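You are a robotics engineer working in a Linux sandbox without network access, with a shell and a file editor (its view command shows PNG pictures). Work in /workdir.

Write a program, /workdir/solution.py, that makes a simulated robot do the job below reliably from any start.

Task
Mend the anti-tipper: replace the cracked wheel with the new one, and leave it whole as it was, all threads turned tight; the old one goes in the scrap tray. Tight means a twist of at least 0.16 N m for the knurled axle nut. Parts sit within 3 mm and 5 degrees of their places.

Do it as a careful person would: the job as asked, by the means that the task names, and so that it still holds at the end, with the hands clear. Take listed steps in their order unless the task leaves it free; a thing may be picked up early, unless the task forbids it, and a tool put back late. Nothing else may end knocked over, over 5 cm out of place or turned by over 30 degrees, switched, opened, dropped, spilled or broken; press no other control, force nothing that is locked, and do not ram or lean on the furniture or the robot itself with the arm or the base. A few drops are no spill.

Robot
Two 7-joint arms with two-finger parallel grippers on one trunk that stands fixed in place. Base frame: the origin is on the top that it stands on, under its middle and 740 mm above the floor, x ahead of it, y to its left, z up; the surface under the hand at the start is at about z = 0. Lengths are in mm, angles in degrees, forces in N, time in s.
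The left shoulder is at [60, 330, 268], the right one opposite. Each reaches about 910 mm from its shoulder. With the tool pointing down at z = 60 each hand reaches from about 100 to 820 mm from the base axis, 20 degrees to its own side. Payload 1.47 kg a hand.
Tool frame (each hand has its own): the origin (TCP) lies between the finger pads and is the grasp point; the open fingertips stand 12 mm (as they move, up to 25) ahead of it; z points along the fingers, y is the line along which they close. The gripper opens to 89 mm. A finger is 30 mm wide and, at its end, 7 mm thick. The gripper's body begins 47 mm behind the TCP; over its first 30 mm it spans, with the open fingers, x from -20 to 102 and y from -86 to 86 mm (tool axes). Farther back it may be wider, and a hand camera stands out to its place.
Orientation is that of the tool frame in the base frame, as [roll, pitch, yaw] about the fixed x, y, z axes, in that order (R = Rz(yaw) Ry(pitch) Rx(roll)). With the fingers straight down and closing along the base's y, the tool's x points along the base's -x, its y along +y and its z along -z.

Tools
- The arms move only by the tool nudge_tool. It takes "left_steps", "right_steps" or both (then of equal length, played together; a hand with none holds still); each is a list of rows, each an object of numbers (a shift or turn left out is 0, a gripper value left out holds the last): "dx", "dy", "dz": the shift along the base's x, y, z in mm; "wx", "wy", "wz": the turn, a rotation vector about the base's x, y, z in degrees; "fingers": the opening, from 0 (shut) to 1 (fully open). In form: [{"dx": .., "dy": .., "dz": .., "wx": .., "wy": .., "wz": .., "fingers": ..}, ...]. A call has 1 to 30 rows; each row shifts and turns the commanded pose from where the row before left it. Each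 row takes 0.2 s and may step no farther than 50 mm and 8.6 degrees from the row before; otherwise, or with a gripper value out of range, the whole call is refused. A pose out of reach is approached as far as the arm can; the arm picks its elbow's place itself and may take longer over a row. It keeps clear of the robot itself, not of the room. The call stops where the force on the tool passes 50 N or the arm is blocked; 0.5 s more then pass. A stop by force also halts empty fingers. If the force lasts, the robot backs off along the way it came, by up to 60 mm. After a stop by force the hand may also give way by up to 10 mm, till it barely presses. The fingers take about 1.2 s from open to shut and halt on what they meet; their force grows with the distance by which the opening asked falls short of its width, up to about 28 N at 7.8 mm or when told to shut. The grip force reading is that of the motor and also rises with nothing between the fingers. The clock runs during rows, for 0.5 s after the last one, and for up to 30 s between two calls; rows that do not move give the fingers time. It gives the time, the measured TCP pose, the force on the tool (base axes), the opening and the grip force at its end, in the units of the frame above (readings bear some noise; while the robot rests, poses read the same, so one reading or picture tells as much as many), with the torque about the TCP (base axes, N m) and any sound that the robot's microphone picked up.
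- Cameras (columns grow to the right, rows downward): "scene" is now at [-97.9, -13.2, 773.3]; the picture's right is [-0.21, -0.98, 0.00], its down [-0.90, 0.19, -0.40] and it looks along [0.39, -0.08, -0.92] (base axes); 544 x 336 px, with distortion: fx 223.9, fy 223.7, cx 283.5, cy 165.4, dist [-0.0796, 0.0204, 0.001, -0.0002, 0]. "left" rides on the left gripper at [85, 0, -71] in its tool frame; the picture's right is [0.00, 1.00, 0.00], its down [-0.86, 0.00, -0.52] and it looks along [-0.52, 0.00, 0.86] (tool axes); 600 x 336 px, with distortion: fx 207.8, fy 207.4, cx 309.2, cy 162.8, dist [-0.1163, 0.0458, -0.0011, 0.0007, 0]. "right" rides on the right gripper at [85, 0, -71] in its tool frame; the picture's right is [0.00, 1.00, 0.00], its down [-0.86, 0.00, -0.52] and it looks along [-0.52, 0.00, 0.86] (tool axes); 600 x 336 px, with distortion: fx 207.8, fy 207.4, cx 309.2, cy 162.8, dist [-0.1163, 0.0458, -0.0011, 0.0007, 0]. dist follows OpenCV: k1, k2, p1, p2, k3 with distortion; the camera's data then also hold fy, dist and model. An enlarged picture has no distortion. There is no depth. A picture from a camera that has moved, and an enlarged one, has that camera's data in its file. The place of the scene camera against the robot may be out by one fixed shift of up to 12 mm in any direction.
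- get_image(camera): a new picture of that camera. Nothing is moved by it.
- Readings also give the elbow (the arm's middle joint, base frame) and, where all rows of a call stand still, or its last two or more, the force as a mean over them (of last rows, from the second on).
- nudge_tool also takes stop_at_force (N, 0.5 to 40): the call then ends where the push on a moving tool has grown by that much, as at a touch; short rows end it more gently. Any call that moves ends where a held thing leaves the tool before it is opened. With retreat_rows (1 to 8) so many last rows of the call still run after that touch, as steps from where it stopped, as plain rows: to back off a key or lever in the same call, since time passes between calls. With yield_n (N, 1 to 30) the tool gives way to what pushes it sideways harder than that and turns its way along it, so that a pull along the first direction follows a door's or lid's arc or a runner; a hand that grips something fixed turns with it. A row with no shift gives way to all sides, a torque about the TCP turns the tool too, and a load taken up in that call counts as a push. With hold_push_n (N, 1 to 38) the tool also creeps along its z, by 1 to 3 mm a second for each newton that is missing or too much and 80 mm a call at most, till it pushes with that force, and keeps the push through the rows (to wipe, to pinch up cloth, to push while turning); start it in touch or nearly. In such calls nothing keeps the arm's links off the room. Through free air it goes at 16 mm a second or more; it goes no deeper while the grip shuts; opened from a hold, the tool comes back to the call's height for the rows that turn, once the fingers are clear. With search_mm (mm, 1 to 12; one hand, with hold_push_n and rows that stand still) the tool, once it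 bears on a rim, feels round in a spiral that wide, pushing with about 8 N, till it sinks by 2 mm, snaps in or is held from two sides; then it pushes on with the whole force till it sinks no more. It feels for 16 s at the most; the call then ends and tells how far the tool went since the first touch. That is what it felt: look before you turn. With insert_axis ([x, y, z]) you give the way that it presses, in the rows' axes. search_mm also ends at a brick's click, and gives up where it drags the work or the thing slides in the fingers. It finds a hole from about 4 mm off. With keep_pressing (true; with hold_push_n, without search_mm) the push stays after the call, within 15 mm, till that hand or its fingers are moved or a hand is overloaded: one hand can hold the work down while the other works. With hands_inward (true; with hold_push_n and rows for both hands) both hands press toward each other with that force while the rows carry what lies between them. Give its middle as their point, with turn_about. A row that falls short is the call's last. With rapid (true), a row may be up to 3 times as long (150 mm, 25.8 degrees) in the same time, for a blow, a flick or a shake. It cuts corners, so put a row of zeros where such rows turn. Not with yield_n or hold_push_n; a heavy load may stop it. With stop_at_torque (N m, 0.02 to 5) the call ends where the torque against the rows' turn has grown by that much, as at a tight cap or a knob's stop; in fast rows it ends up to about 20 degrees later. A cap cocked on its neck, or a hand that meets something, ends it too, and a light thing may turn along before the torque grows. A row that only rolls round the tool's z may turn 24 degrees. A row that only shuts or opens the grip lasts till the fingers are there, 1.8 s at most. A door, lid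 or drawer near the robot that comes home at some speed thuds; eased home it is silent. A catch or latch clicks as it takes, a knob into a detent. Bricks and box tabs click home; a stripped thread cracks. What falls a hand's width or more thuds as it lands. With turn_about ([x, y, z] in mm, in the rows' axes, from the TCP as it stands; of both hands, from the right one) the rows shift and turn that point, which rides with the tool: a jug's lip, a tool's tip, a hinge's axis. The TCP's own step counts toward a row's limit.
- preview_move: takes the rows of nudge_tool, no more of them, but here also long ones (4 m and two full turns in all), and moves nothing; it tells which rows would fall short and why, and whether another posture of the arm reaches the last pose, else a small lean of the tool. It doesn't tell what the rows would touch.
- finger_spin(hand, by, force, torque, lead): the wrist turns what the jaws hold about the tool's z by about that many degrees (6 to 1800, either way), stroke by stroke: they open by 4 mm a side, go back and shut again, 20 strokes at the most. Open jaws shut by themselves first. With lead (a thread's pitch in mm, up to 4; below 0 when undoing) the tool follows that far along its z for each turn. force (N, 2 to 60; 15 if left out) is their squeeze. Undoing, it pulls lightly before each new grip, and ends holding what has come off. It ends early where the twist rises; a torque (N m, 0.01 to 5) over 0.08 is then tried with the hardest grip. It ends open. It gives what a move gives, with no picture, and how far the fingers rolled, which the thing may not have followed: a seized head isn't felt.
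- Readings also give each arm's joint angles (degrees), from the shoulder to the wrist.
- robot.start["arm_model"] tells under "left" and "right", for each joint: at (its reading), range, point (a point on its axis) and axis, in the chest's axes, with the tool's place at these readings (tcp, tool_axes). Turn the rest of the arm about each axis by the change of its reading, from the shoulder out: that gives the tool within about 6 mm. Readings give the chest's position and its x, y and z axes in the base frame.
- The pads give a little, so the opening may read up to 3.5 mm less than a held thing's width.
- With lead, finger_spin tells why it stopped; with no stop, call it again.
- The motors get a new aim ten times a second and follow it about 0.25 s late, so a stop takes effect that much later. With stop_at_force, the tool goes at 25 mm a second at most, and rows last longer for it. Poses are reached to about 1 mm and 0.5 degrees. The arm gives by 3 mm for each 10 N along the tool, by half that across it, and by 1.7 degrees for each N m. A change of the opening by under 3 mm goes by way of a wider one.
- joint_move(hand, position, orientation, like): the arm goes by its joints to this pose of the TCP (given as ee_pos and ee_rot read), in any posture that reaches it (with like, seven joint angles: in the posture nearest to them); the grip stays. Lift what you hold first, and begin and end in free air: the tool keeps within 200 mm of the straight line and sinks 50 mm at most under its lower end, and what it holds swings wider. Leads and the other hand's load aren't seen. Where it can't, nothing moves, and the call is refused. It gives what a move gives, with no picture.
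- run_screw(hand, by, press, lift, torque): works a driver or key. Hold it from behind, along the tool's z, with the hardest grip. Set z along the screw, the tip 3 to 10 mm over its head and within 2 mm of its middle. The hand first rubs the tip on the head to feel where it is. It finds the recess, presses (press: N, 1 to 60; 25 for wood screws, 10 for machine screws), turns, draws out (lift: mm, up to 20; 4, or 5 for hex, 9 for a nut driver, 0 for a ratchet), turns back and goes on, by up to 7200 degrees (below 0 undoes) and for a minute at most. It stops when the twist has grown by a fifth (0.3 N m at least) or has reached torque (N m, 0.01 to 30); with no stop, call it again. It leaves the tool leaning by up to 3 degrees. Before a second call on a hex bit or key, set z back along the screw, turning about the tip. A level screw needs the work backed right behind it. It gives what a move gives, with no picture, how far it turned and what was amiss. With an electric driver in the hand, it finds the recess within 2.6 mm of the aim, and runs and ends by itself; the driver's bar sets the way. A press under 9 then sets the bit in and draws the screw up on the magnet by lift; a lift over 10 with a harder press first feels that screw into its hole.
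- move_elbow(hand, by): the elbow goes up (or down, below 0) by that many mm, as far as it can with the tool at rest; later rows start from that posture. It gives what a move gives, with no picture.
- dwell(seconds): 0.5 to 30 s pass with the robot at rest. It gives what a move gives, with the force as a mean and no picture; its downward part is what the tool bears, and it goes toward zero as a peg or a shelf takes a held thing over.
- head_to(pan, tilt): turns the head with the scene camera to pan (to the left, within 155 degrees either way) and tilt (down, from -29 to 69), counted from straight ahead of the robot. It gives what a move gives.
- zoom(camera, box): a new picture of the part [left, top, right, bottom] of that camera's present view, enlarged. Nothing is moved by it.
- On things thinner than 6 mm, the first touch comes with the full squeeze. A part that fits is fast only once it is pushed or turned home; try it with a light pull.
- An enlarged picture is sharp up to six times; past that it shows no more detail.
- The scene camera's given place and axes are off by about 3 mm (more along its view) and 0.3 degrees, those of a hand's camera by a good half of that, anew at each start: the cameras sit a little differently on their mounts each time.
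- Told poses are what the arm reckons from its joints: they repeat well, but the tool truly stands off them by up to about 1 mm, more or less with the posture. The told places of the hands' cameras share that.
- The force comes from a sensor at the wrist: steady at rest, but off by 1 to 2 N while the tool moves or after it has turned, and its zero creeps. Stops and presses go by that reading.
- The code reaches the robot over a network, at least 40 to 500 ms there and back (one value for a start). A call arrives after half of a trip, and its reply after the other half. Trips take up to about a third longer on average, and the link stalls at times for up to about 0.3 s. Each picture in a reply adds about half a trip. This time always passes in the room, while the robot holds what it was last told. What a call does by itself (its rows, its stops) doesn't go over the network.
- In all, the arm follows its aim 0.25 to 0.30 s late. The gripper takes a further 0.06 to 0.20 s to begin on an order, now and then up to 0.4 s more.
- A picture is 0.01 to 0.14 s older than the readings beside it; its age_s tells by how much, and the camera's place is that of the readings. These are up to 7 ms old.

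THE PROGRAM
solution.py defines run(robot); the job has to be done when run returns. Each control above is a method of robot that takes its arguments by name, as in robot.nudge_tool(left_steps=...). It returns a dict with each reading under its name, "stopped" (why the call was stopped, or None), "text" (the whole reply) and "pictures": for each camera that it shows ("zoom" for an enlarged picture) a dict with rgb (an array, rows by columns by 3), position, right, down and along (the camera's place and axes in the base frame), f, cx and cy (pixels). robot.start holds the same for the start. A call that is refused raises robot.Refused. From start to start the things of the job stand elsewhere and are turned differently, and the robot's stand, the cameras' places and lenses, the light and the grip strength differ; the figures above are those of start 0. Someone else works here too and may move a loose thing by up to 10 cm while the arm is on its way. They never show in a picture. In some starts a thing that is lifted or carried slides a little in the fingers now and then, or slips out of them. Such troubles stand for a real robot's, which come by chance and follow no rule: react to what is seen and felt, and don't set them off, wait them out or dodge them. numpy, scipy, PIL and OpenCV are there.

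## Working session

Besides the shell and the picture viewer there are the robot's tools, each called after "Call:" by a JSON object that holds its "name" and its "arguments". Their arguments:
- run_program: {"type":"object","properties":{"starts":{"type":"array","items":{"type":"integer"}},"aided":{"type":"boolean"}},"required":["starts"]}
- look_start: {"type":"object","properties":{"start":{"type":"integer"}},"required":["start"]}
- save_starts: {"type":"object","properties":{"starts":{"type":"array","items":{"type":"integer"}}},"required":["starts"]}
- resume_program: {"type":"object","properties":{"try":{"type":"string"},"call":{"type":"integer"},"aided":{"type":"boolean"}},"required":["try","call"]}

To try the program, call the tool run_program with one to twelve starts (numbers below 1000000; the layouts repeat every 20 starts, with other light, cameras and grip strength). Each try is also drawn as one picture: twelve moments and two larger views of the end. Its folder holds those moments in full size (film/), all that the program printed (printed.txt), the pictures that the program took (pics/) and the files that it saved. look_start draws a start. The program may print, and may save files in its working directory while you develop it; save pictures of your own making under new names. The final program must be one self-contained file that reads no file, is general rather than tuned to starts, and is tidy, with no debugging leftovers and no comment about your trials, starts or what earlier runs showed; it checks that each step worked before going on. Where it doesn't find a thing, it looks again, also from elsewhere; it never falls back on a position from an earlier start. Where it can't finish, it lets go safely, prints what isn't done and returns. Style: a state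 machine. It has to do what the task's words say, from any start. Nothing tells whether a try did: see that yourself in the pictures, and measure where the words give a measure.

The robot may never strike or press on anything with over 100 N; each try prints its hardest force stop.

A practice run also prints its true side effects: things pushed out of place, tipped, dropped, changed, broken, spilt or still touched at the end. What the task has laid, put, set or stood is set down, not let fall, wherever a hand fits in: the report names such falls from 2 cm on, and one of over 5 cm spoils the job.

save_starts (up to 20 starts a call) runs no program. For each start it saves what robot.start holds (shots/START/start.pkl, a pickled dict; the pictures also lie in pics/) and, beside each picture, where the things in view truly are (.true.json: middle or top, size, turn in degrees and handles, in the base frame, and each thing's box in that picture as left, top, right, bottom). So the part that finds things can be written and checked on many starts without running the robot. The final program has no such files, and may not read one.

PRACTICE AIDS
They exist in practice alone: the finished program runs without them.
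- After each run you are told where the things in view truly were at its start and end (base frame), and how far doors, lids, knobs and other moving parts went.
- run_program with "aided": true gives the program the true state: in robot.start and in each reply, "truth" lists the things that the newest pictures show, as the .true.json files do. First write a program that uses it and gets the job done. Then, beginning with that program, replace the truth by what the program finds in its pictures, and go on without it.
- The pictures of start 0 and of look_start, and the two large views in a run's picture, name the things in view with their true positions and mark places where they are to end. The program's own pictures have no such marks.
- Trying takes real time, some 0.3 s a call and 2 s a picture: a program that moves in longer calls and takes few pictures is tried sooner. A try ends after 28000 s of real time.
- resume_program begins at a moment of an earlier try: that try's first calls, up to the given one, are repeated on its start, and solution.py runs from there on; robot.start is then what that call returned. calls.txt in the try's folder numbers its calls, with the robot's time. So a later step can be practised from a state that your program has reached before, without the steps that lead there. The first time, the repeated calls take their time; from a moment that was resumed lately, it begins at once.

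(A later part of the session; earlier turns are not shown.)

```bash
cd /workdir && cat src/a_parts.py src/b_vision.py
```

```text
"""Replace the cracked wheel of the anti-tipper with the new one.

A state machine takes off the cap, the knurled nut and the cracked wheel, lays the wheel in the
scrap tray, and puts on the new wheel, the nut and the cap. Things are found roughly with the
scene camera and then closely with a hand's camera. Each state checks its own result, and is
tried again from a fresh look when something was moved, missed or dropped.

Lengths are in mm and angles in degrees. A pose is [x, y, z, roll, lean, heading]: with the three
angles at zero the fingers point down and the hand's camera is on the +x side of them; heading
turns the hand about the vertical, and lean tips the wrist toward the camera's side.
"""
from contextlib import contextmanager, suppress
from dataclasses import dataclass, replace
from enum import Enum
from functools import cache
from itertools import product
from typing import NamedTuple

import cv2
import numpy as np
from scipy.spatial.transform import Rotation

UP = np.array([0.0, 0.0, 1.0])
SPARE_OPENING = 15.0    # how much wider than a part the fingers open


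class Setback(Exception):
    """A step did not work out."""


# ---------------------------------------------------------------------------- the parts

@dataclass(frozen=True)
class Part:
    """A round part; its heights are counted from its middle, along its axis."""
    name: str
    outline: tuple      # (radius, height) corners of its profile
    rims: tuple         # (radius, height) of the circles that show on its faces
    rings: tuple        # (inner radius, outer radius, kind of colour) as it shows from above
    face: float         # height at which these rings lie
    seat: float         # height of its middle above the table when it is on the axle
    depth: float        # how far ahead of the TCP its middle is held
    push: float         # force that sets it on the axle, N
    tilts: tuple        # tilts at which it may come to rest

    @property
    def radius(self):
        return max(radius for radius, _ in self.outline)

    @property
    def half(self):
        return max(height for _, height in self.outline + self.rims)

    @property
    def opening(self):
        return 2 * self.radius + SPARE_OPENING

    def stand(self, tilt):
        """How high its middle is over its lowest point at this tilt."""
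        cos, sin = np.cos(np.radians(tilt)), abs(np.sin(np.radians(tilt)))
        return max(radius * sin - height * cos for radius, height in self.outline + self.rims)


def both_faces(circles):
    return tuple((radius, side * height) for radius, height in circles for side in (1, -1))


TYRE = both_faces(((28.8, 2.5), (28.4, 5.5), (27.4, 7.8), (25.4, 9.7), (22.5, 10.5), (19.3, 10.6)))
HUB = both_faces(((19.3, 10.6), (9.7, 11.2)))
OLD_WHEEL = Part('cracked wheel', TYRE, HUB, ((20, 26, 'brown'), (14, 17, 'dark'), (31, 35, 'not brown')),
                 face=11.0, seat=55.0, depth=14.0, push=6.0, tilts=(0, 30, 60, 90))
NEW_WHEEL = Part('new wheel', TYRE, HUB, ((20, 25, 'pale'), (11, 17, 'dark'), (31, 35, 'not pale')),
                 face=11.0, seat=55.0, depth=14.0, push=6.0, tilts=(0, 30, 60, 90))
NUT = Part('axle nut', ((9.3, -7.0), (13.5, -2.9), (13.5, 7.0)),
           ((13.5, 7.0), (4.15, 6.8), (13.5, -2.9), (9.3, -7.0), (4.15, -6.6)),
           ((5, 12, 'grey'), (16, 20, 'table')),
           face=7.0, seat=74.0, depth=20.0, push=6.0, tilts=(0, 90, 180))
CAP = Part('axle cap', ((8.9, -7.2), (8.9, 3.6), (7.1, 7.2)), ((7.1, 7.2), (8.9, -7.2), (4.0, -5.4)),
           ((0, 8, 'red'), (15, 20, 'not red')),
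           face=0.0, seat=88.8, depth=20.0, push=14.0, tilts=(0, 90, 180))

BAR_TOP, STUD_TOP = 44.0, 91.0
THREAD_LENGTH = 7.5             # how far above its seat the nut leaves the thread
PITCH = 1.25
TIGHT = 0.16                    # N m
TRAY_HALF = np.array([70.0, 55.0])
TRAY_FLOOR, TRAY_WALL, TRAY_RIM = 4.0, 4.0, 30.0


# ---------------------------------------------------------------------------- seeing

def ramp(value, low, high):
    return np.clip((value - low) / (high - low), 0, 1)


def turn_2d(angle):
    cos, sin = np.cos(np.radians(angle)), np.sin(np.radians(angle))
    return np.array([[cos, -sin], [sin, cos]])


def angle_between(a, b):
    return np.degrees(np.arccos(np.clip(np.dot(a, b), -1, 1)))


def square_grid(centre, half, cell):
    """The xy places of the cells of a square, indexed by x and then by y."""
    steps = np.arange(-round(half / cell), round(half / cell) + 1) * cell
    return np.stack(np.meshgrid(steps + centre[0], steps + centre[1], indexing='ij'), -1)


def at_height(xy, z):
    xy = np.asarray(xy, float)[..., :2]
    return np.concatenate([xy, np.full(xy.shape[:-1] + (1,), float(z))], -1)


def in_line(eye, points, z):
    """Where the lines from `eye` through the points are at height z."""
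    return eye + (points - eye) * (eye[2] - z) / (eye[2] - points[..., 2:])


def colour_planes(picture):
    """Brightness, red against green and blue against green, as logarithms."""
    logs = np.log(picture['rgb'].astype(np.float32) + 6)
    return np.dstack([logs.mean(2), logs[..., 0] - logs[..., 1], logs[..., 2] - logs[..., 1]])


def table_colour(picture):
    """The colour planes' values on the green table, or None if too little of it shows."""
    planes = cv2.blur(colour_planes(picture), (5, 5)).reshape(-1, 3)
    green = (planes[:, 1] + planes[:, 2] < -0.2) & (np.abs(planes[:, 1] - planes[:, 2]) < 0.4)
    return np.median(planes[green], 0) if green.mean() > 0.03 else None


class View:
    """A picture with its camera. Its colours are counted from those of the table."""

    def __init__(self, picture, table, shift):
        self.position = np.asarray(picture['position'], float) + shift
        self.axes = np.array([picture['right'], picture['down'], picture['along']], float)
        self.focal = np.array([picture['f'], picture.get('fy', picture['f'])])
        self.middle = np.array([picture['cx'], picture['cy']])
        self.distortion = picture.get('dist', np.zeros(5))
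        self.size = np.array(picture['rgb'].shape[1::-1])
        self.planes = cv2.GaussianBlur(colour_planes(picture), (0, 0), 0.8) - table

    def project(self, points):
        local = (np.asarray(points, float) - self.position) @ self.axes.T
        x, y = np.moveaxis(local[..., :2] / np.maximum(local[..., 2:], 1.0), -1, 0)
        k1, k2, p1, p2 = self.distortion[:4]
        square = x * x + y * y
        stretch = 1 + k1 * square + k2 * square ** 2
        bent = [x * stretch + 2 * p1 * x * y + p2 * (square + 2 * x * x),
                y * stretch + 2 * p2 * x * y + p1 * (square + 2 * y * y)]
        return np.stack(bent, -1) * self.focal + self.middle

    def pixels_per_mm(self, point):
        return self.focal[0] / max((point - self.position) @ self.axes[2], 1.0)

    def shows(self, pixels):
        return np.all((pixels >= 1) & (pixels <= self.size - 2), -1)

    def sample(self, pixels):
        pixels = np.clip(pixels, -1, self.size).astype(np.float32)
        return cv2.remap(self.planes, pixels, None, cv2.INTER_LINEAR, borderMode=cv2.BORDER_REPLICATE)

    def kinds(self, grid, z):
        """How much each cell of a level grid at height z looks like each kind of colour, 0 to 1."""
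        pixels = self.project(at_height(grid, z))
        shown = self.shows(pixels).astype(np.float32)
        cell = grid[1, 0, 0] - grid[0, 0, 0]
        planes = self.sample(pixels)
        light = planes[..., 0] - cv2.GaussianBlur(planes[..., 0], (0, 0), 10 / cell)
        red, blue = np.moveaxis(cv2.GaussianBlur(planes[..., 1:], (0, 0), 1 / cell), -1, 0)
        kinds = {'table': 1 - ramp(np.hypot(red, blue), 0.08, 0.14), 'red': ramp(red, 0.55, 0.85),
                 'dark': ramp(-light, 0.0, 0.2)}
        kinds['brown'] = ramp(red - blue, 0.2, 0.32) * (1 - kinds['red'])
        kinds['grey'] = ramp(red, 0.05, 0.12) * ramp(blue, -0.02, 0.05) * (1 - kinds['red'])
        kinds['pale'] = kinds['grey'] * (1 - kinds['brown']) * ramp(light, 0.0, 0.15)
        kinds.update({'not ' + name: 1 - share for name, share in kinds.items()})
        return {name: (share * shown).astype(np.float32) for name, share in kinds.items()}

    def changes(self, earlier, grid, z):
        """How much each cell of a level millimetre grid differs from what an earlier view showed, 0 to 1."""
        points = at_height(grid, z)
        change = self.sample(self.project(points)) - earlier.sample(earlier.project(points))
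        change[..., 0] = (change[..., 0] - cv2.GaussianBlur(change[..., 0], (0, 0), 15)) / 2
        return ramp(np.linalg.norm(cv2.GaussianBlur(change, (0, 0), 1.5), axis=-1), 0.05, 0.13)


def ring_mean(cells, inner, outer):
    """For each cell of a millimetre grid, the mean over a ring round it."""
    radius = np.linalg.norm(square_grid((0, 0), outer, 1.0), axis=-1)
    ring = ((radius >= inner) & (radius <= outer)).astype(np.float32)
    return cv2.filter2D(cells, -1, ring / ring.sum())


def spot(view, part, centre, half, height, earlier=()):
    """Scored places near `centre`, best first, that show the part's colours or a new thing of its size."""
    grid = square_grid(centre, half + 40, 1.0)
    kinds = view.kinds(grid, height + part.face)
    colours = [ring_mean(kinds[kind], inner, outer) for inner, outer, kind in part.rings]
    score = np.prod(colours, 0)
    for other in earlier:
        changed = view.changes(other, grid, height + part.face)
        new = ring_mean(changed * kinds['not table'], 0, 0.8 * part.radius)
        alone = ring_mean(1 - changed, part.radius + 6, part.radius + 16) ** 2
        on_table = ramp(ring_mean(kinds['table'] + kinds['red'], 0, 50), 0.1, 0.35)
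        score += new * alone * on_table * (0.5 + colours[0])
    peaks = (score > 0.15) & (score >= cv2.dilate(score, np.ones((25, 25))))
    peaks &= np.abs(grid - np.asarray(centre)[:2]).max(-1) <= half
    order = np.argsort(-score[peaks])
    return [(score[peaks][i], at_height(grid[peaks][i], height)) for i in order[:20]]


@dataclass
class Tray:
    centre: np.ndarray
    yaw: float

    def corners(self, margin):
        signs = np.array([[1, 1], [1, -1], [-1, -1], [-1, 1]])
        return self.centre + (signs * (TRAY_HALF + margin)) @ turn_2d(self.yaw).T

    def beyond(self, points):
        """How far points lie outside the tray's rim; below 0 inside it."""
        return (np.abs((points[..., :2] - self.centre) @ turn_2d(self.yaw)) - TRAY_HALF).max(-1)


def spot_tray(view, centre, half):
    """The red tray within `half` of `centre`, or None."""
    grid = square_grid(centre, half + 100, 2.0)
    low, high = view.kinds(grid, TRAY_FLOOR), view.kinds(grid, TRAY_RIM)
    red = np.minimum(low['red'], high['red'])
    evidence = red - np.maximum(low['table'], high['table'])
    best, tray = 0.35, None
    for yaw in range(0, 180, 3):
        beyond = Tray(np.zeros(2), yaw).beyond(square_grid((0, 0), 100, 2.0))
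        inside, around = (beyond <= 0).astype(np.float32), ((beyond > 0) & (beyond < 10)).astype(np.float32)
        score = (cv2.filter2D(evidence, -1, inside, borderType=cv2.BORDER_CONSTANT)
                 - cv2.filter2D(red, -1, around, borderType=cv2.BORDER_CONSTANT)) / inside.sum()
        if score.max() > best:
            best, tray = score.max(), Tray(grid[np.unravel_index(score.argmax(), score.shape)], yaw)
    return tray


@dataclass
class Place:
    """Where a part is: its middle and its axis; and how much of its edges a picture showed there."""
    centre: np.ndarray
    axis: np.ndarray
    match: float = 0.0      # the share of the edges that showed
    support: float = 0.0    # the length of those that showed, less that of those that did not

    @property
    def tilt(self):
        return angle_between(self.axis, UP)

    @property
    def bearing(self):
        """The direction toward which it tilts."""
        return np.degrees(np.arctan2(self.axis[1], self.axis[0]))

    def is_near(self, other):
        return np.linalg.norm(self.centre - other.centre) < 8 and angle_between(self.axis, other.axis) < 12

    def circles(self, circles, count=72):
        """Points on circles round the axis, by circle and then by angle."""
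        across = np.linalg.svd(self.axis[None])[2][1:]
        angles = np.linspace(0, 2 * np.pi, count, endpoint=False)
        spokes = np.column_stack([np.cos(angles), np.sin(angles)]) @ across
        return np.array([self.centre + radius * spokes + height * self.axis for radius, height in circles])


def silhouette(view, part, place):
    """The points of a part that make its outline in the view."""
    points = place.circles(part.outline).reshape(-1, 3)
    return points[cv2.convexHull(view.project(points).astype(np.float32), returnPoints=False).ravel()]


def edge_along(view, loop):
    """Points a millimetre apart along a closed loop, each with the loop's normal in the view."""
    loop = np.vstack([loop, loop[:1]])
    way = np.r_[0, np.cumsum(np.linalg.norm(np.diff(loop, axis=0), axis=1))]
    loop = np.column_stack([np.interp(np.arange(0, way[-1], 1.0), way, column) for column in loop.T])
    along = view.project(np.roll(loop, -1, 0)) - view.project(np.roll(loop, 1, 0))
    along /= np.linalg.norm(along, axis=1, keepdims=True) + 1e-9
    return np.hstack([loop, along[:, ::-1] * [1, -1]])


def depth_within(view, hull, points):
    """How far within an outline the points show, in mm; below 0 outside it."""
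    polygon = view.project(hull).astype(np.float32)
    depths = [cv2.pointPolygonTest(polygon, tuple(pixel), True) for pixel in view.project(points)]
    return np.array(depths) / view.pixels_per_mm(hull[0])


def visible_edges(view, stack, place):
    """Points on the edges that a stack of parts shows, and their normals in the view."""
    edges = np.empty((0, 5))
    for part in stack:
        own = Place(place.centre + (part.seat - stack[0].seat) * place.axis, place.axis)
        hull = silhouette(view, part, own)
        edges = np.vstack([edges[depth_within(view, hull, edges[:, :3]) < -0.3], edge_along(view, hull)])
        sight = (view.position - own.centre) / np.linalg.norm(view.position - own.centre)
        for rim in own.circles([rim for rim in part.rims if np.sign(rim[1]) * (sight @ own.axis) > 0.2]):
            rim = edge_along(view, rim)
            edges = np.vstack([edges, rim[depth_within(view, hull, rim[:, :3]) > 0.7]])
    edges = edges[view.shows(view.project(edges[:, :3]))]
    return edges[:, :3], edges[:, 3:]


def contrast_at(view, pixels, normals, width):
    """The contrast across edge points (first index), each taken together with its neighbours."""
    across = normals[:, None] * width
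    return np.linalg.norm(cv2.blur(view.sample(pixels + across) - view.sample(pixels - across), (1, 5)), axis=-1)


def best_shift(view, points, normals, reach):
    """The shift across the view, in mm, that lays the most points on edges."""
    scale = view.pixels_per_mm(points.mean(0))
    shifts = square_grid((0, 0), reach, reach / 16).reshape(-1, 2)
    contrast = contrast_at(view, view.project(points)[:, None] + shifts * scale, normals, max(1.0, scale * reach / 20))
    return shifts[np.minimum(contrast, 0.3).mean(0).argmax()]


def nearest_edges(view, points, normals, reach):
    """For each point, the way along its normal to the plainest edge within reach, and how that edge stands out."""
    offsets = np.linspace(-max(reach, 1.6), max(reach, 1.6), 61)
    scale = view.pixels_per_mm(points.mean(0))
    line = view.project(points)[:, None] + normals[:, None] * offsets[:, None] * scale
    contrast = contrast_at(view, line, normals, max(1.0, 0.3 * scale))
    best = np.argmax(contrast * (1 - 0.7 * (offsets / reach) ** 2) * (np.abs(offsets) <= reach), 1)
    return offsets[best], contrast[np.arange(len(best)), best] - np.percentile(contrast, 30, axis=1)


def fit(view, stack, guess, slack, frame=np.eye(3)):
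    """Move a stack of parts (lowest first) from a guess till its edges lie on those in the view.

    `slack` tells how sure the guess is: mm along, and degrees about, the three axes of `frame`.
    """
    slack = np.r_[slack[:3], np.radians(slack[3:])]
    change, place = np.zeros(6), guess
    for reach in (None, 3, 2.5, 2, 1.5, 1, 1, 0.7, 0.7):
        points, normals = visible_edges(view, stack, place)
        if len(points) < 20:
            return Place(guess.centre, guess.axis)
        if reach:
            offsets, contrast = nearest_edges(view, points, normals, reach)
        else:
            shift = best_shift(view, points, normals, max(10, 0.6 * stack[0].radius))
            offsets, contrast, reach = normals @ shift, 1.0, 3
        pixels, scale = view.project(points), view.pixels_per_mm(points.mean(0))
        slope = np.column_stack([((view.project(points + unit) - pixels) * normals).sum(1) for unit in np.eye(3)])
        slope = np.hstack([slope @ frame, np.cross(points - place.centre, slope) @ frame]) / scale
        step = np.zeros(6)
        for spread in (reach, reach / 2, reach / 3, reach / 4):
            weight = ramp(contrast, 0.03, 0.25) / (1 + ((offsets - slope @ step) / spread) ** 2) ** 2 / reach ** 2
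            step = np.linalg.solve(slope.T @ (weight[:, None] * slope) + np.diag(slack ** -2.0),
                                   slope.T @ (weight * offsets) - change / slack ** 2)
        change += step
        place = Place(guess.centre + frame @ change[:3], Rotation.from_rotvec(frame @ change[3:]).apply(guess.axis))
    offsets, contrast = nearest_edges(view, *visible_edges(view, stack, place), 1.6)
    shown = (np.abs(offsets) < 0.5) & (contrast > 0.045)
    place.match, place.support = shown.mean(), shown.sum() - (~shown).sum()
    return place


def fit_resting(view, part, point, floor):
    """The best fit of a part that rests on a floor, in any of its poses, where the view shows `point`."""
    places = []
    for tilt in part.tilts:
        centre = in_line(view.position, point, floor + part.stand(tilt))
        for bearing in range(0, 360, 20) if 0 < tilt < 180 else [0]:
            axis = Rotation.from_euler('yz', [tilt, bearing], degrees=True).apply(UP)
            places.append(fit(view, [part], Place(centre, axis), (8, 8, 0.5, 5, 5, 20)))
    best = max(places, key=lambda place: place.support)
    if min(best.tilt, 180 - best.tilt) < 6:
        best.axis = np.sign(best.axis[2]) * UP
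    if best.tilt > 90 and 180 not in part.tilts:
        best.axis = -best.axis
    return best


class Room:
    """How much room there is round the things on the table.

    Known things count with their own shapes. Whatever else hides the table from the scene camera
    counts as CLUTTER_TOP high, and as taller where it hides both a point and the table under it,
    till a hand's camera sees the table through that place.
    """
    CLUTTER_TOP = 75.0
    LEVELS = np.array([0, 15, 30, 45, 60, CLUTTER_TOP + 1, 100, 130, 170])
    CELL = 3.0

    def __init__(self, axle, tray, mounted):
        self.axle, self.tray, self.mounted = axle, tray, mounted
        self.lying = {}
        self.grid = square_grid((200, 0), 480, self.CELL)
        self.solid = self.distances = None

    def map(self, view):
        """Take the clutter from the scene camera's view."""
        def shadow(points):
            on_table = in_line(view.position, points, 0)[..., :2]
            return ((on_table - self.grid[0, 0]) / self.CELL)[..., ::-1].astype(np.float32)
        clutter = (view.kinds(self.grid, 0)['table'] < 0.5).astype(np.uint8)
        known = [Place(at_height(centre, 0), UP).circles([(radius + 5, bottom), (radius + 5, top)])
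                 for centre, radius, bottom, top in self.drums()]
        known += [np.array([at_height(self.tray.corners(9), z) for z in (0, TRAY_RIM)])] if self.tray else []
        for points in known:
            cv2.fillConvexPoly(clutter, cv2.convexHull(shadow(points.reshape(-1, 3)).astype(np.int32)), 0)
        clutter = cv2.morphologyEx(clutter, cv2.MORPH_OPEN, np.ones((3, 3), np.uint8))
        self.solid = np.array([cv2.remap(clutter, shadow(at_height(self.grid, z)), None, cv2.INTER_NEAREST)
                               for z in self.LEVELS])
        self.solid[self.LEVELS > self.CLUTTER_TOP] &= clutter
        self.measure()

    def measure(self):
        """For each level, how far each cell is from the clutter that stands at least that high."""
        taken = np.maximum.accumulate(self.solid[::-1])[::-1]
        self.distances = self.CELL * np.array([cv2.distanceTransform(1 - cells, cv2.DIST_L2, 3)
                                               - cv2.distanceTransform(cells, cv2.DIST_L2, 3) for cells in taken])

    def carve(self, view):
        """Clear the places through which a hand's camera sees the table."""
        for z, cells in zip(self.LEVELS, self.solid):
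            cells[cv2.blur(view.kinds(self.grid, z)['table'], (2, 2)) > 0.8] = 0
        self.measure()

    def enter(self, part, place):
        self.lying[part] = place
        self.solid[:, np.linalg.norm(self.grid - place.centre[:2], axis=-1) < part.radius + 4] = 0
        self.measure()

    def drums(self, but=None):
        """The axle and the parts, but for one, as upright drums: middle, radius, bottom and top."""
        drums = [(self.axle, 16, 0, BAR_TOP), (self.axle, 5, BAR_TOP, STUD_TOP)]
        drums += [(self.axle, part.radius, part.seat - part.half, part.seat + part.half) for part in self.mounted]
        return drums + [(place.centre[:2], part.radius, 0, place.centre[2] + part.stand(place.tilt))
                        for part, place in self.lying.items() if part is not but]

    def clearance(self, points, part=None, centre=None):
        """Each point's distance from the nearest thing, leaving out a part at `centre` and what is under it."""
        level = np.clip(np.searchsorted(self.LEVELS, points[..., 2], 'right') - 1, 0, None)
        cell = np.clip(np.round((points[..., :2] - self.grid[0, 0]) / self.CELL), 0, len(self.grid) - 1).astype(int)
        clear = self.distances[level, cell[..., 0], cell[..., 1]]
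        for middle, radius, _, top in self.drums(but=part):
            if part is None or np.linalg.norm(middle - centre[:2]) > (radius if top < centre[2] else 8):
                aside = np.linalg.norm(points[..., :2] - middle, axis=-1) - radius
                clear = np.minimum(clear, np.maximum(aside, points[..., 2] - top))
        if self.tray:
            aside = np.abs(self.tray.beyond(points) + TRAY_WALL / 2) - TRAY_WALL / 2
            clear = np.minimum(clear, np.maximum(aside, points[..., 2] - TRAY_RIM))
        return clear

    def floor(self, part, centre):
        """The height of what is under the part's middle: a wheel, the tray or the table."""
        tops = [top for middle, radius, _, top in self.drums(but=part)
                if radius > part.radius and top < centre[2] and np.linalg.norm(middle - centre[:2]) < radius - 2]
        return max([*tops, TRAY_FLOOR if self.tray and self.tray.beyond(centre) < 0 else 0.0])

    def landing(self, part, eye, point):
        """Where the part's middle is if, seen from `eye`, it rests in line with `point`."""
        for floor in sorted([top for *_, top in self.drums(but=part)] + [TRAY_FLOOR], reverse=True):
            centre = in_line(eye, point, floor + part.half)
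            if self.floor(part, centre) == floor:
                return centre
        return in_line(eye, point, part.half)

    def way_out(self, part, place):
        """The level shift that takes a part through the most room into the most room."""
        shifts = at_height([np.outer([15, 30, 45], turn_2d(angle)[:, 0]) for angle in range(0, 360, 10)], 0)
        clear = self.clearance(at_height(place.centre, 0) + shifts, part, place.centre)
        best = np.argmax(clear.min(1) + clear.mean(1))
        return shifts[best, clear[best].argmax()]

    def free_spots(self):
        """Some bare places before the robot, apart from each other, with a cost for being cramped or far off."""
        points = at_height(self.grid[::3, ::3].reshape(-1, 2), 0)
        points = points[(points[:, 0] > 100) & (np.abs(points[:, 1]) < 260)]
        points = points[self.tray.beyond(points) > 0] if self.tray else points
        costs = (np.clip(55 - self.clearance(points), 0, None) / 4
                 + np.linalg.norm(points[:, :2] - self.axle, axis=1) / 50 + np.clip(240 - points[:, 0], 0, None) / 12)
        spots = []
        for i in np.argsort(costs):
            if all(np.linalg.norm(points[i] - other) > 40 for _, other in spots):
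                spots.append((costs[i], points[i]))
            if len(spots) == 8:
                break
        return spots
```

```bash
cd /workdir && cat src/c_arm.py
```

```text
# ---------------------------------------------------------------------------- moving

FULL_OPENING = 89.0
TRAVEL_Z = 140.0        # TCP height at which fingers and load clear the work
HIGH_Z = 230.0          # TCP height from which the hand goes straight home
WRIST_RANGE = 150.0     # the hand's heading stays this near to the arm's own direction
EASY_POSTURE = [0, 0, 0, 90, 0, 90, 0]
HEADINGS = range(-180, 180, 15)
LEANS = (0, 12, -12, 24, -24, 35, -35, -45, -55, -65)


def orientation(pose):
    return Rotation.from_euler('xyz', pose[..., 3:] + [180, 0, 0], degrees=True)


def to_base(pose, points):
    return pose[:3] + orientation(pose).apply(points)


def with_z(pose, z):
    return np.r_[pose[:2], z, pose[3:]]


def shifted(pose, shift):
    return np.r_[pose[:3] + shift, pose[3:]]


def near_angle(angle, reference):
    return reference + (angle - reference + 180) % 360 - 180


def fingertip(opening):
    """How far the fingertips stand ahead of the TCP."""
    return np.interp(opening, [30, 45, 57, 70, 89], [25.2, 23.8, 21.8, 18.6, 12.5])


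@cache
def hand_points(width, opening):
    """Points of the gripper and wrist, in the tool frame, as the fingers shut from `opening` to `width`."""
    gap, tip = opening / 2, fingertip(width)
    boxes = [((-15, 15), (width / 2, gap + 7), (tip - 12, tip)),        # fingertip
             ((-15, 15), (gap, gap + 14), (tip - 40, tip - 12)),        # finger
             ((-15, 15), (gap, gap + 26), (tip - 55, tip - 40)),        # link
             ((-15, 15), (gap, gap + 43), (-85, tip - 55)),             # knuckle
             ((-22, 22), (0, 54), (-82, -47)),                          # palm
             ((22, 104), (0, 22), (-115, -50)),                         # camera
             ((-57, -22), (0, 17), (-120, -82)),                        # block at the back
             ((-42, 42), (0, 54), (-180, -82)),                         # body
             ((-55, 55), (0, 55), (-240, -180))]                        # wrist
    return np.array([(x, side * y, z) for box in boxes for side in (1, -1) for x, y, z in product(
        *(np.linspace(low, high, min(2 + int((high - low) / 12), 6)) for low, high in box))])


def poses_between(start, goal, step, turn):
    count = max(np.linalg.norm(goal[:3] - start[:3]) / step, np.abs(goal[3:] - start[3:]).sum() / turn, 1)
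    return np.linspace(start, goal, int(np.ceil(count)) + 1)


def rows_between(start, goal, step, turn=8.2):
    way = poses_between(start, goal, step, turn)
    turned = orientation(way)
    steps = np.hstack([np.diff(way[:, :3], axis=0), (turned[1:] * turned[:-1].inv()).as_rotvec(degrees=True)])
    return [dict(zip(('dx', 'dy', 'dz', 'wx', 'wy', 'wz'), row)) for row in steps.tolist()]


class Grip(Enum):
    ACROSS = 'across its diameter'
    FACES = 'by its faces'
    TOP = 'with the shut fingertips on top of it'


@dataclass
class Hold:
    """How the hand has a part: the part's middle in the tool frame, and the lean that stands it upright."""
    part: Part
    centre: np.ndarray
    lean: float
    grip: Grip = Grip.ACROSS

    @classmethod
    def square(cls, part):
        return cls(part, np.array([0, 0, part.depth]), 0.0)

    @property
    def width(self):
        return {Grip.ACROSS: 2 * self.part.radius, Grip.FACES: 2 * self.part.half, Grip.TOP: 0}[self.grip]

    @property
    def opening(self):
        return self.width + SPARE_OPENING if self.width else 0

    def as_seen(self, place, pose):
        """This hold, with the part and the hand where they are."""
        centre, axis = orientation(pose).inv().apply([place.centre - pose[:3], place.axis])
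        return replace(self, centre=centre * [1, 0, 1], lean=round(np.degrees(np.arctan2(-axis[0], -axis[2]))))

    def stand(self, lean):
        """How high the part's middle is over its lowest point at this lean."""
        return self.part.stand(90 if self.grip is Grip.FACES else lean - self.lean)

    def overhang(self, lean):
        """How far the fingertips come below the part's middle at this lean."""
        cos, sin = np.cos(np.radians(lean)), np.sin(np.radians(lean))
        return (fingertip(self.width) - self.centre[2]) * cos + 15 * abs(sin) - self.centre[0] * sin

    def pose(self, centre, lean, heading):
        """The pose that brings the part's middle to `centre`, or as near as keeps the fingertips off its floor."""
        pose = np.r_[centre, 0, lean, heading]
        lift = max(self.overhang(lean) + 2 - self.stand(lean), 0)
        return shifted(pose, lift * UP - orientation(pose).apply(self.centre))

    def awkwardness(self, lean):
        """The cost of setting the part down at this lean: it should end upright, with the hand leaning little."""
        tilt = abs(near_angle(lean - self.lean, 0)) if self.grip is Grip.ACROSS else 0
        return (lean / 20) ** 2 + tilt / 6 + max(tilt - 22, 0) / 3

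    def settings(self, spots):
        """Options for setting the part down at one of the spots."""
        leans = {*LEANS, np.clip(self.lean, min(LEANS), max(LEANS))}
        return [Option(cost + self.awkwardness(lean), self.pose(spot + self.stand(lean) * UP, lean, heading), self)
                for cost, spot in spots for lean in leans for heading in HEADINGS]


class Option(NamedTuple):
    """A way to bring the hand to a part, and what speaks against it."""
    cost: float
    pose: np.ndarray
    hold: Hold


def grasps(part, place, grip):
    """Options for taking a lying part with this grip."""
    if grip is Grip.FACES:
        ways = [(place.bearing + turn, 0) for turn in (90, -90) if abs(place.tilt - 90) < 10]
    elif 0 < place.tilt < 180:
        ways = [(place.bearing, place.tilt), (place.bearing + 180, -place.tilt)]
    else:
        ways = [(heading, place.tilt) for heading in HEADINGS]
    options = []
    for (heading, tilt), lean, along in product(ways, LEANS, (-10, -5, 0, 5, 10)):
        hold = Hold(part, np.array([along, 0, part.depth]), lean - tilt, grip)
        cost = 2 * bool(lean) + (lean / 20) ** 2 + abs(along - np.clip(lean / 3, -10, 10)) / 3
        options.append(Option(cost + min(map(hold.awkwardness, LEANS)), hold.pose(place.centre, lean, heading), hold))
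    return options


def touches(part, place):
    """Options for bringing the shut fingertips just over the top of a lying part."""
    points = place.circles(part.outline + part.rims).reshape(-1, 3)
    top = points[points[:, 2] > points[:, 2].max() - 1].mean(0) + 4 * UP
    options = []
    for heading, lean in product(HEADINGS, LEANS):
        tip = np.array([15 * np.sign(lean), 0, fingertip(0)])
        pose = np.r_[top, 0, lean, heading]
        pose = shifted(pose, -orientation(pose).apply(tip))
        options.append(Option(2 * bool(lean) + (lean / 20) ** 2, pose, Hold(part, tip, 0, Grip.TOP)))
    return options


def ways_to_take(part, place, reluctance):
    """Options for taking a lying part, and at an extra cost those that only bring it into the open."""
    direct = grasps(part, place, Grip.ACROSS)
    extra = reluctance + min(option.cost for option in direct)
    return direct + [option._replace(cost=option.cost + extra)
                     for option in grasps(part, place, Grip.FACES) + touches(part, place)]


class Camera:
    """A camera, with the colour that the table has in it and the error of its told place."""

    def __init__(self, robot, name):
        self.robot, self.name = robot, name
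        self.table = np.array([4.7, -0.16, -0.2], np.float32)
        self.error = np.zeros(3)        # in the axes of what carries the camera
        self.carrier = np.eye(3)

    def wide(self):
        picture = self.robot.get_image(camera=self.name)['pictures'][self.name]
        table = table_colour(picture)
        self.table = self.table if table is None else table
        return View(picture, self.table, -self.carrier @ self.error)

    def close_up(self, wide, centre, reach):
        """An enlarged view of all that lies within `reach` (x, y, z) of `centre` in the wide view."""
        corners = centre + (np.indices((2, 2, 2)).reshape(3, -1).T * 2 - 1) * reach
        pixels = np.clip(wide.project(corners), 0, wide.size)
        low, high = pixels.min(0), pixels.max(0)
        half = wide.size / 2 * np.clip(((high - low) / wide.size).max(), 1 / 6, 1)
        middle = np.clip((low + high) / 2, half, wide.size - half)
        reply = self.robot.zoom(camera=self.name, box=[int(edge) for edge in (*(middle - half), *(middle + half))])
        return View(reply['pictures']['zoom'], self.table, -self.carrier @ self.error)


class Arm:
    def __init__(self, robot, name):
        self.robot, self.name = robot, name
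        model = robot.start['arm_model'][name]
        self.shoulder = np.array(model['point'][0][:2])
        self.side = np.sign(self.shoulder[1])
        self.wrist_sense = -np.sign(np.dot(model['axis'][6], model['tool_axes'][2]))
        self.home = np.array([300.0, self.side * 360, 350, 0, 0, 0])
        self.camera = Camera(robot, name)
        self.reply = robot.start
        self.aim = self.pose        # the commanded pose
        self.load = None            # the hold on the part in the fingers
        self.axle = None            # where this arm finds the axle
        self.failed = []            # poses that have not worked out

    def read(self, key):
        return np.asarray(self.reply[f'{self.name}_{key}'], float)

    def bearing(self, point):
        return np.degrees(np.arctan2(point[1] - self.shoulder[1], point[0] - self.shoulder[0]))

    @property
    def pose(self):
        position, (roll, lean, heading) = self.read('ee_pos'), self.read('ee_rot')
        wound = self.bearing(position) + self.wrist_sense * self.read('joint angles')[6]
        return np.r_[position, near_angle(roll, 180) - 180, lean, near_angle(heading, wound)]

    @property
    def is_home(self):
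        return np.abs(self.aim - self.home).max() < 1

    def choose(self, options):
        """The option that suits this arm best, with its heading wound to suit the wrist."""
        costs, poses = np.array([option.cost for option in options]), np.array([option.pose for option in options])
        bearings = self.bearing(poses.T)
        poses = np.column_stack([poses[:, :5], near_angle(poses[:, 5], bearings)])
        folded = np.clip(300 - np.linalg.norm(poses[:, :2] - self.shoulder, axis=1), 0, None)
        costs = (costs + (folded / 35) ** 2 + np.abs(poses[:, 5] - self.aim[5]) / 100
                 + 1.5 * (poses[:, 1] * self.side < 0) + 3 * self.is_home
                 + 50 * sum((np.abs(poses - other) < [15, 15, 15, 5, 8, 25]).all(1) for other in self.failed))
        costs[np.abs(poses[:, 5] - bearings) > WRIST_RANGE] = np.inf
        return Option(costs.min(), poses[costs.argmin()], options[costs.argmin()].hold)

    @contextmanager
    def trying(self, pose):
        """Remember the pose as one to shun if what is done with it does not work out."""
        try:
            yield
        except Setback:
            self.failed.append(pose)
            raise

    def look(self, centre=None, reach=None):
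        """The hand camera's wide view, or its close-up of a place."""
        self.camera.carrier = orientation(self.pose).as_matrix()
        wide = self.camera.wide()
        return wide if centre is None else self.camera.close_up(wide, centre, reach)

    def nudge(self, rows, **options):
        """Play rows; tells whether they ran without a stop."""
        self.reply = self.robot.nudge_tool(**{f'{self.name}_steps': rows}, **options)
        if self.reply['stopped']:
            self.aim = self.pose
        if self.load and self.read('opening') < self.load.width / 2:
            part, self.load = self.load.part, None
            raise Setback(f'the {part.name} has left the fingers')
        return not self.reply['stopped']

    def move(self, goal, step=None, **options):
        """Go straight toward a pose; tells whether that ran without a stop."""
        start = self.aim if self.is_at(self.aim, 1.5) else self.pose
        rows = rows_between(start, goal, step or (20 if self.load else 45))
        free = all(self.nudge(rows[i:i + 30], **options) for i in range(0, len(rows), 30))
        self.aim = goal if free and self.is_at(goal, 5) else self.pose
        return free

    def is_at(self, goal, tolerance):
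        miss = self.pose - goal
        return np.abs(miss[:3]).max() < tolerance and np.abs(near_angle(miss[3:], 0)).max() < 0.6 * tolerance

    def go(self, *way, **options):
        """Go through the poses and arrive at the last."""
        for goal in way:
            if np.abs(goal - self.aim).max() > 0.2:
                if not (self.move(goal, **options) and self.is_at(goal, 5 if goal is way[-1] else 25)):
                    raise Setback(f'the {self.name} hand was held up')

    def ease_to(self, goal):
        with self.trying(goal):
            self.go(goal, step=5, stop_at_force=6)

    def rise(self):
        """Go up to travel height, or as near to it as the arm can."""
        if self.aim[2] < TRAVEL_Z - 1 and not self.move(with_z(self.aim, TRAVEL_Z), step=5, stop_at_force=20):
            raise Setback(f'the {self.name} hand is caught')

    def lift_clear(self):
        """Rise; a hand that is caught lets go and draws back along its fingers first."""
        try:
            self.rise()
        except Setback:
            self.open(self.load.opening if self.load else self.read('opening'))
            self.move(np.r_[to_base(self.aim, [0, 0, -25]), self.aim[3:]], step=5, stop_at_force=20)
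            self.rise()

    def open(self, opening):
        self.load = None
        self.nudge([{'fingers': min(opening / FULL_OPENING, 1.0)}])

    def grip(self, hold):
        self.nudge([{'fingers': 0.0}])
        if abs(self.read('opening') + 1 - hold.width) > 3.5:
            self.open(hold.opening)
            self.failed.append(self.aim)
            raise Setback(f'the fingers missed the {hold.part.name}')
        self.load = hold

    def drag(self, shift):
        """Press lightly on what is under the fingertips, and slide it along."""
        rows = rows_between(self.aim, shifted(self.aim, shift), 3)
        self.nudge([{'dz': 0.0}] * 6 + rows, hold_push_n=6, insert_axis=[0, 0, -1])
        self.aim = self.pose

    def spin(self, by, **options):
        self.load = None
        self.reply = self.robot.finger_spin(hand=self.name, by=by, lead=float(np.sign(by) * PITCH), **options)
        self.aim = self.pose
        return self.reply['text']

    def twist(self):
        """The torque on the hand about the vertical, N m."""
        return float(self.read('wrist_torque')[2])

    def reaches(self, way):
        rows = [row for a, b in zip([self.aim, *way], way) for row in rows_between(a, b, 600, 120)]
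        return 'every row is in reach' in self.robot.preview_move(**{f'{self.name}_steps': rows})['text']

    def ways_over(self, goal):
        """Ways to travel height over a pose: the direct one, and one that turns the hand in front of the trunk."""
        over = with_z(goal, max(goal[2], TRAVEL_Z))
        start = with_z(self.aim, max(self.aim[2], min(over[2], HIGH_Z)))
        end = with_z(goal, max(over[2], min(start[2], HIGH_Z)))
        front = [230, np.clip(goal[1], -120, 120), TRAVEL_Z + 20, 0, 0]
        return [start, end, over], [np.r_[front, start[5]], np.r_[front, end[5]], over]

    def go_home(self):
        """Park the hand out of the way, and undo any twist that the arm has got into."""
        if not self.is_home:
            self.rise()
            ways = self.ways_over(self.home)
            self.go(*next((way for way in ways if self.reaches(way)), ways[-1]))
            if np.abs(self.read('joint angles')[[0, 2, 4]]).max() > 60:
                with suppress(self.robot.Refused):
                    self.reply = self.robot.joint_move(hand=self.name, position=self.home[:3].tolist(),
                                                       orientation=[180, 0, 0], like=EASY_POSTURE)
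```

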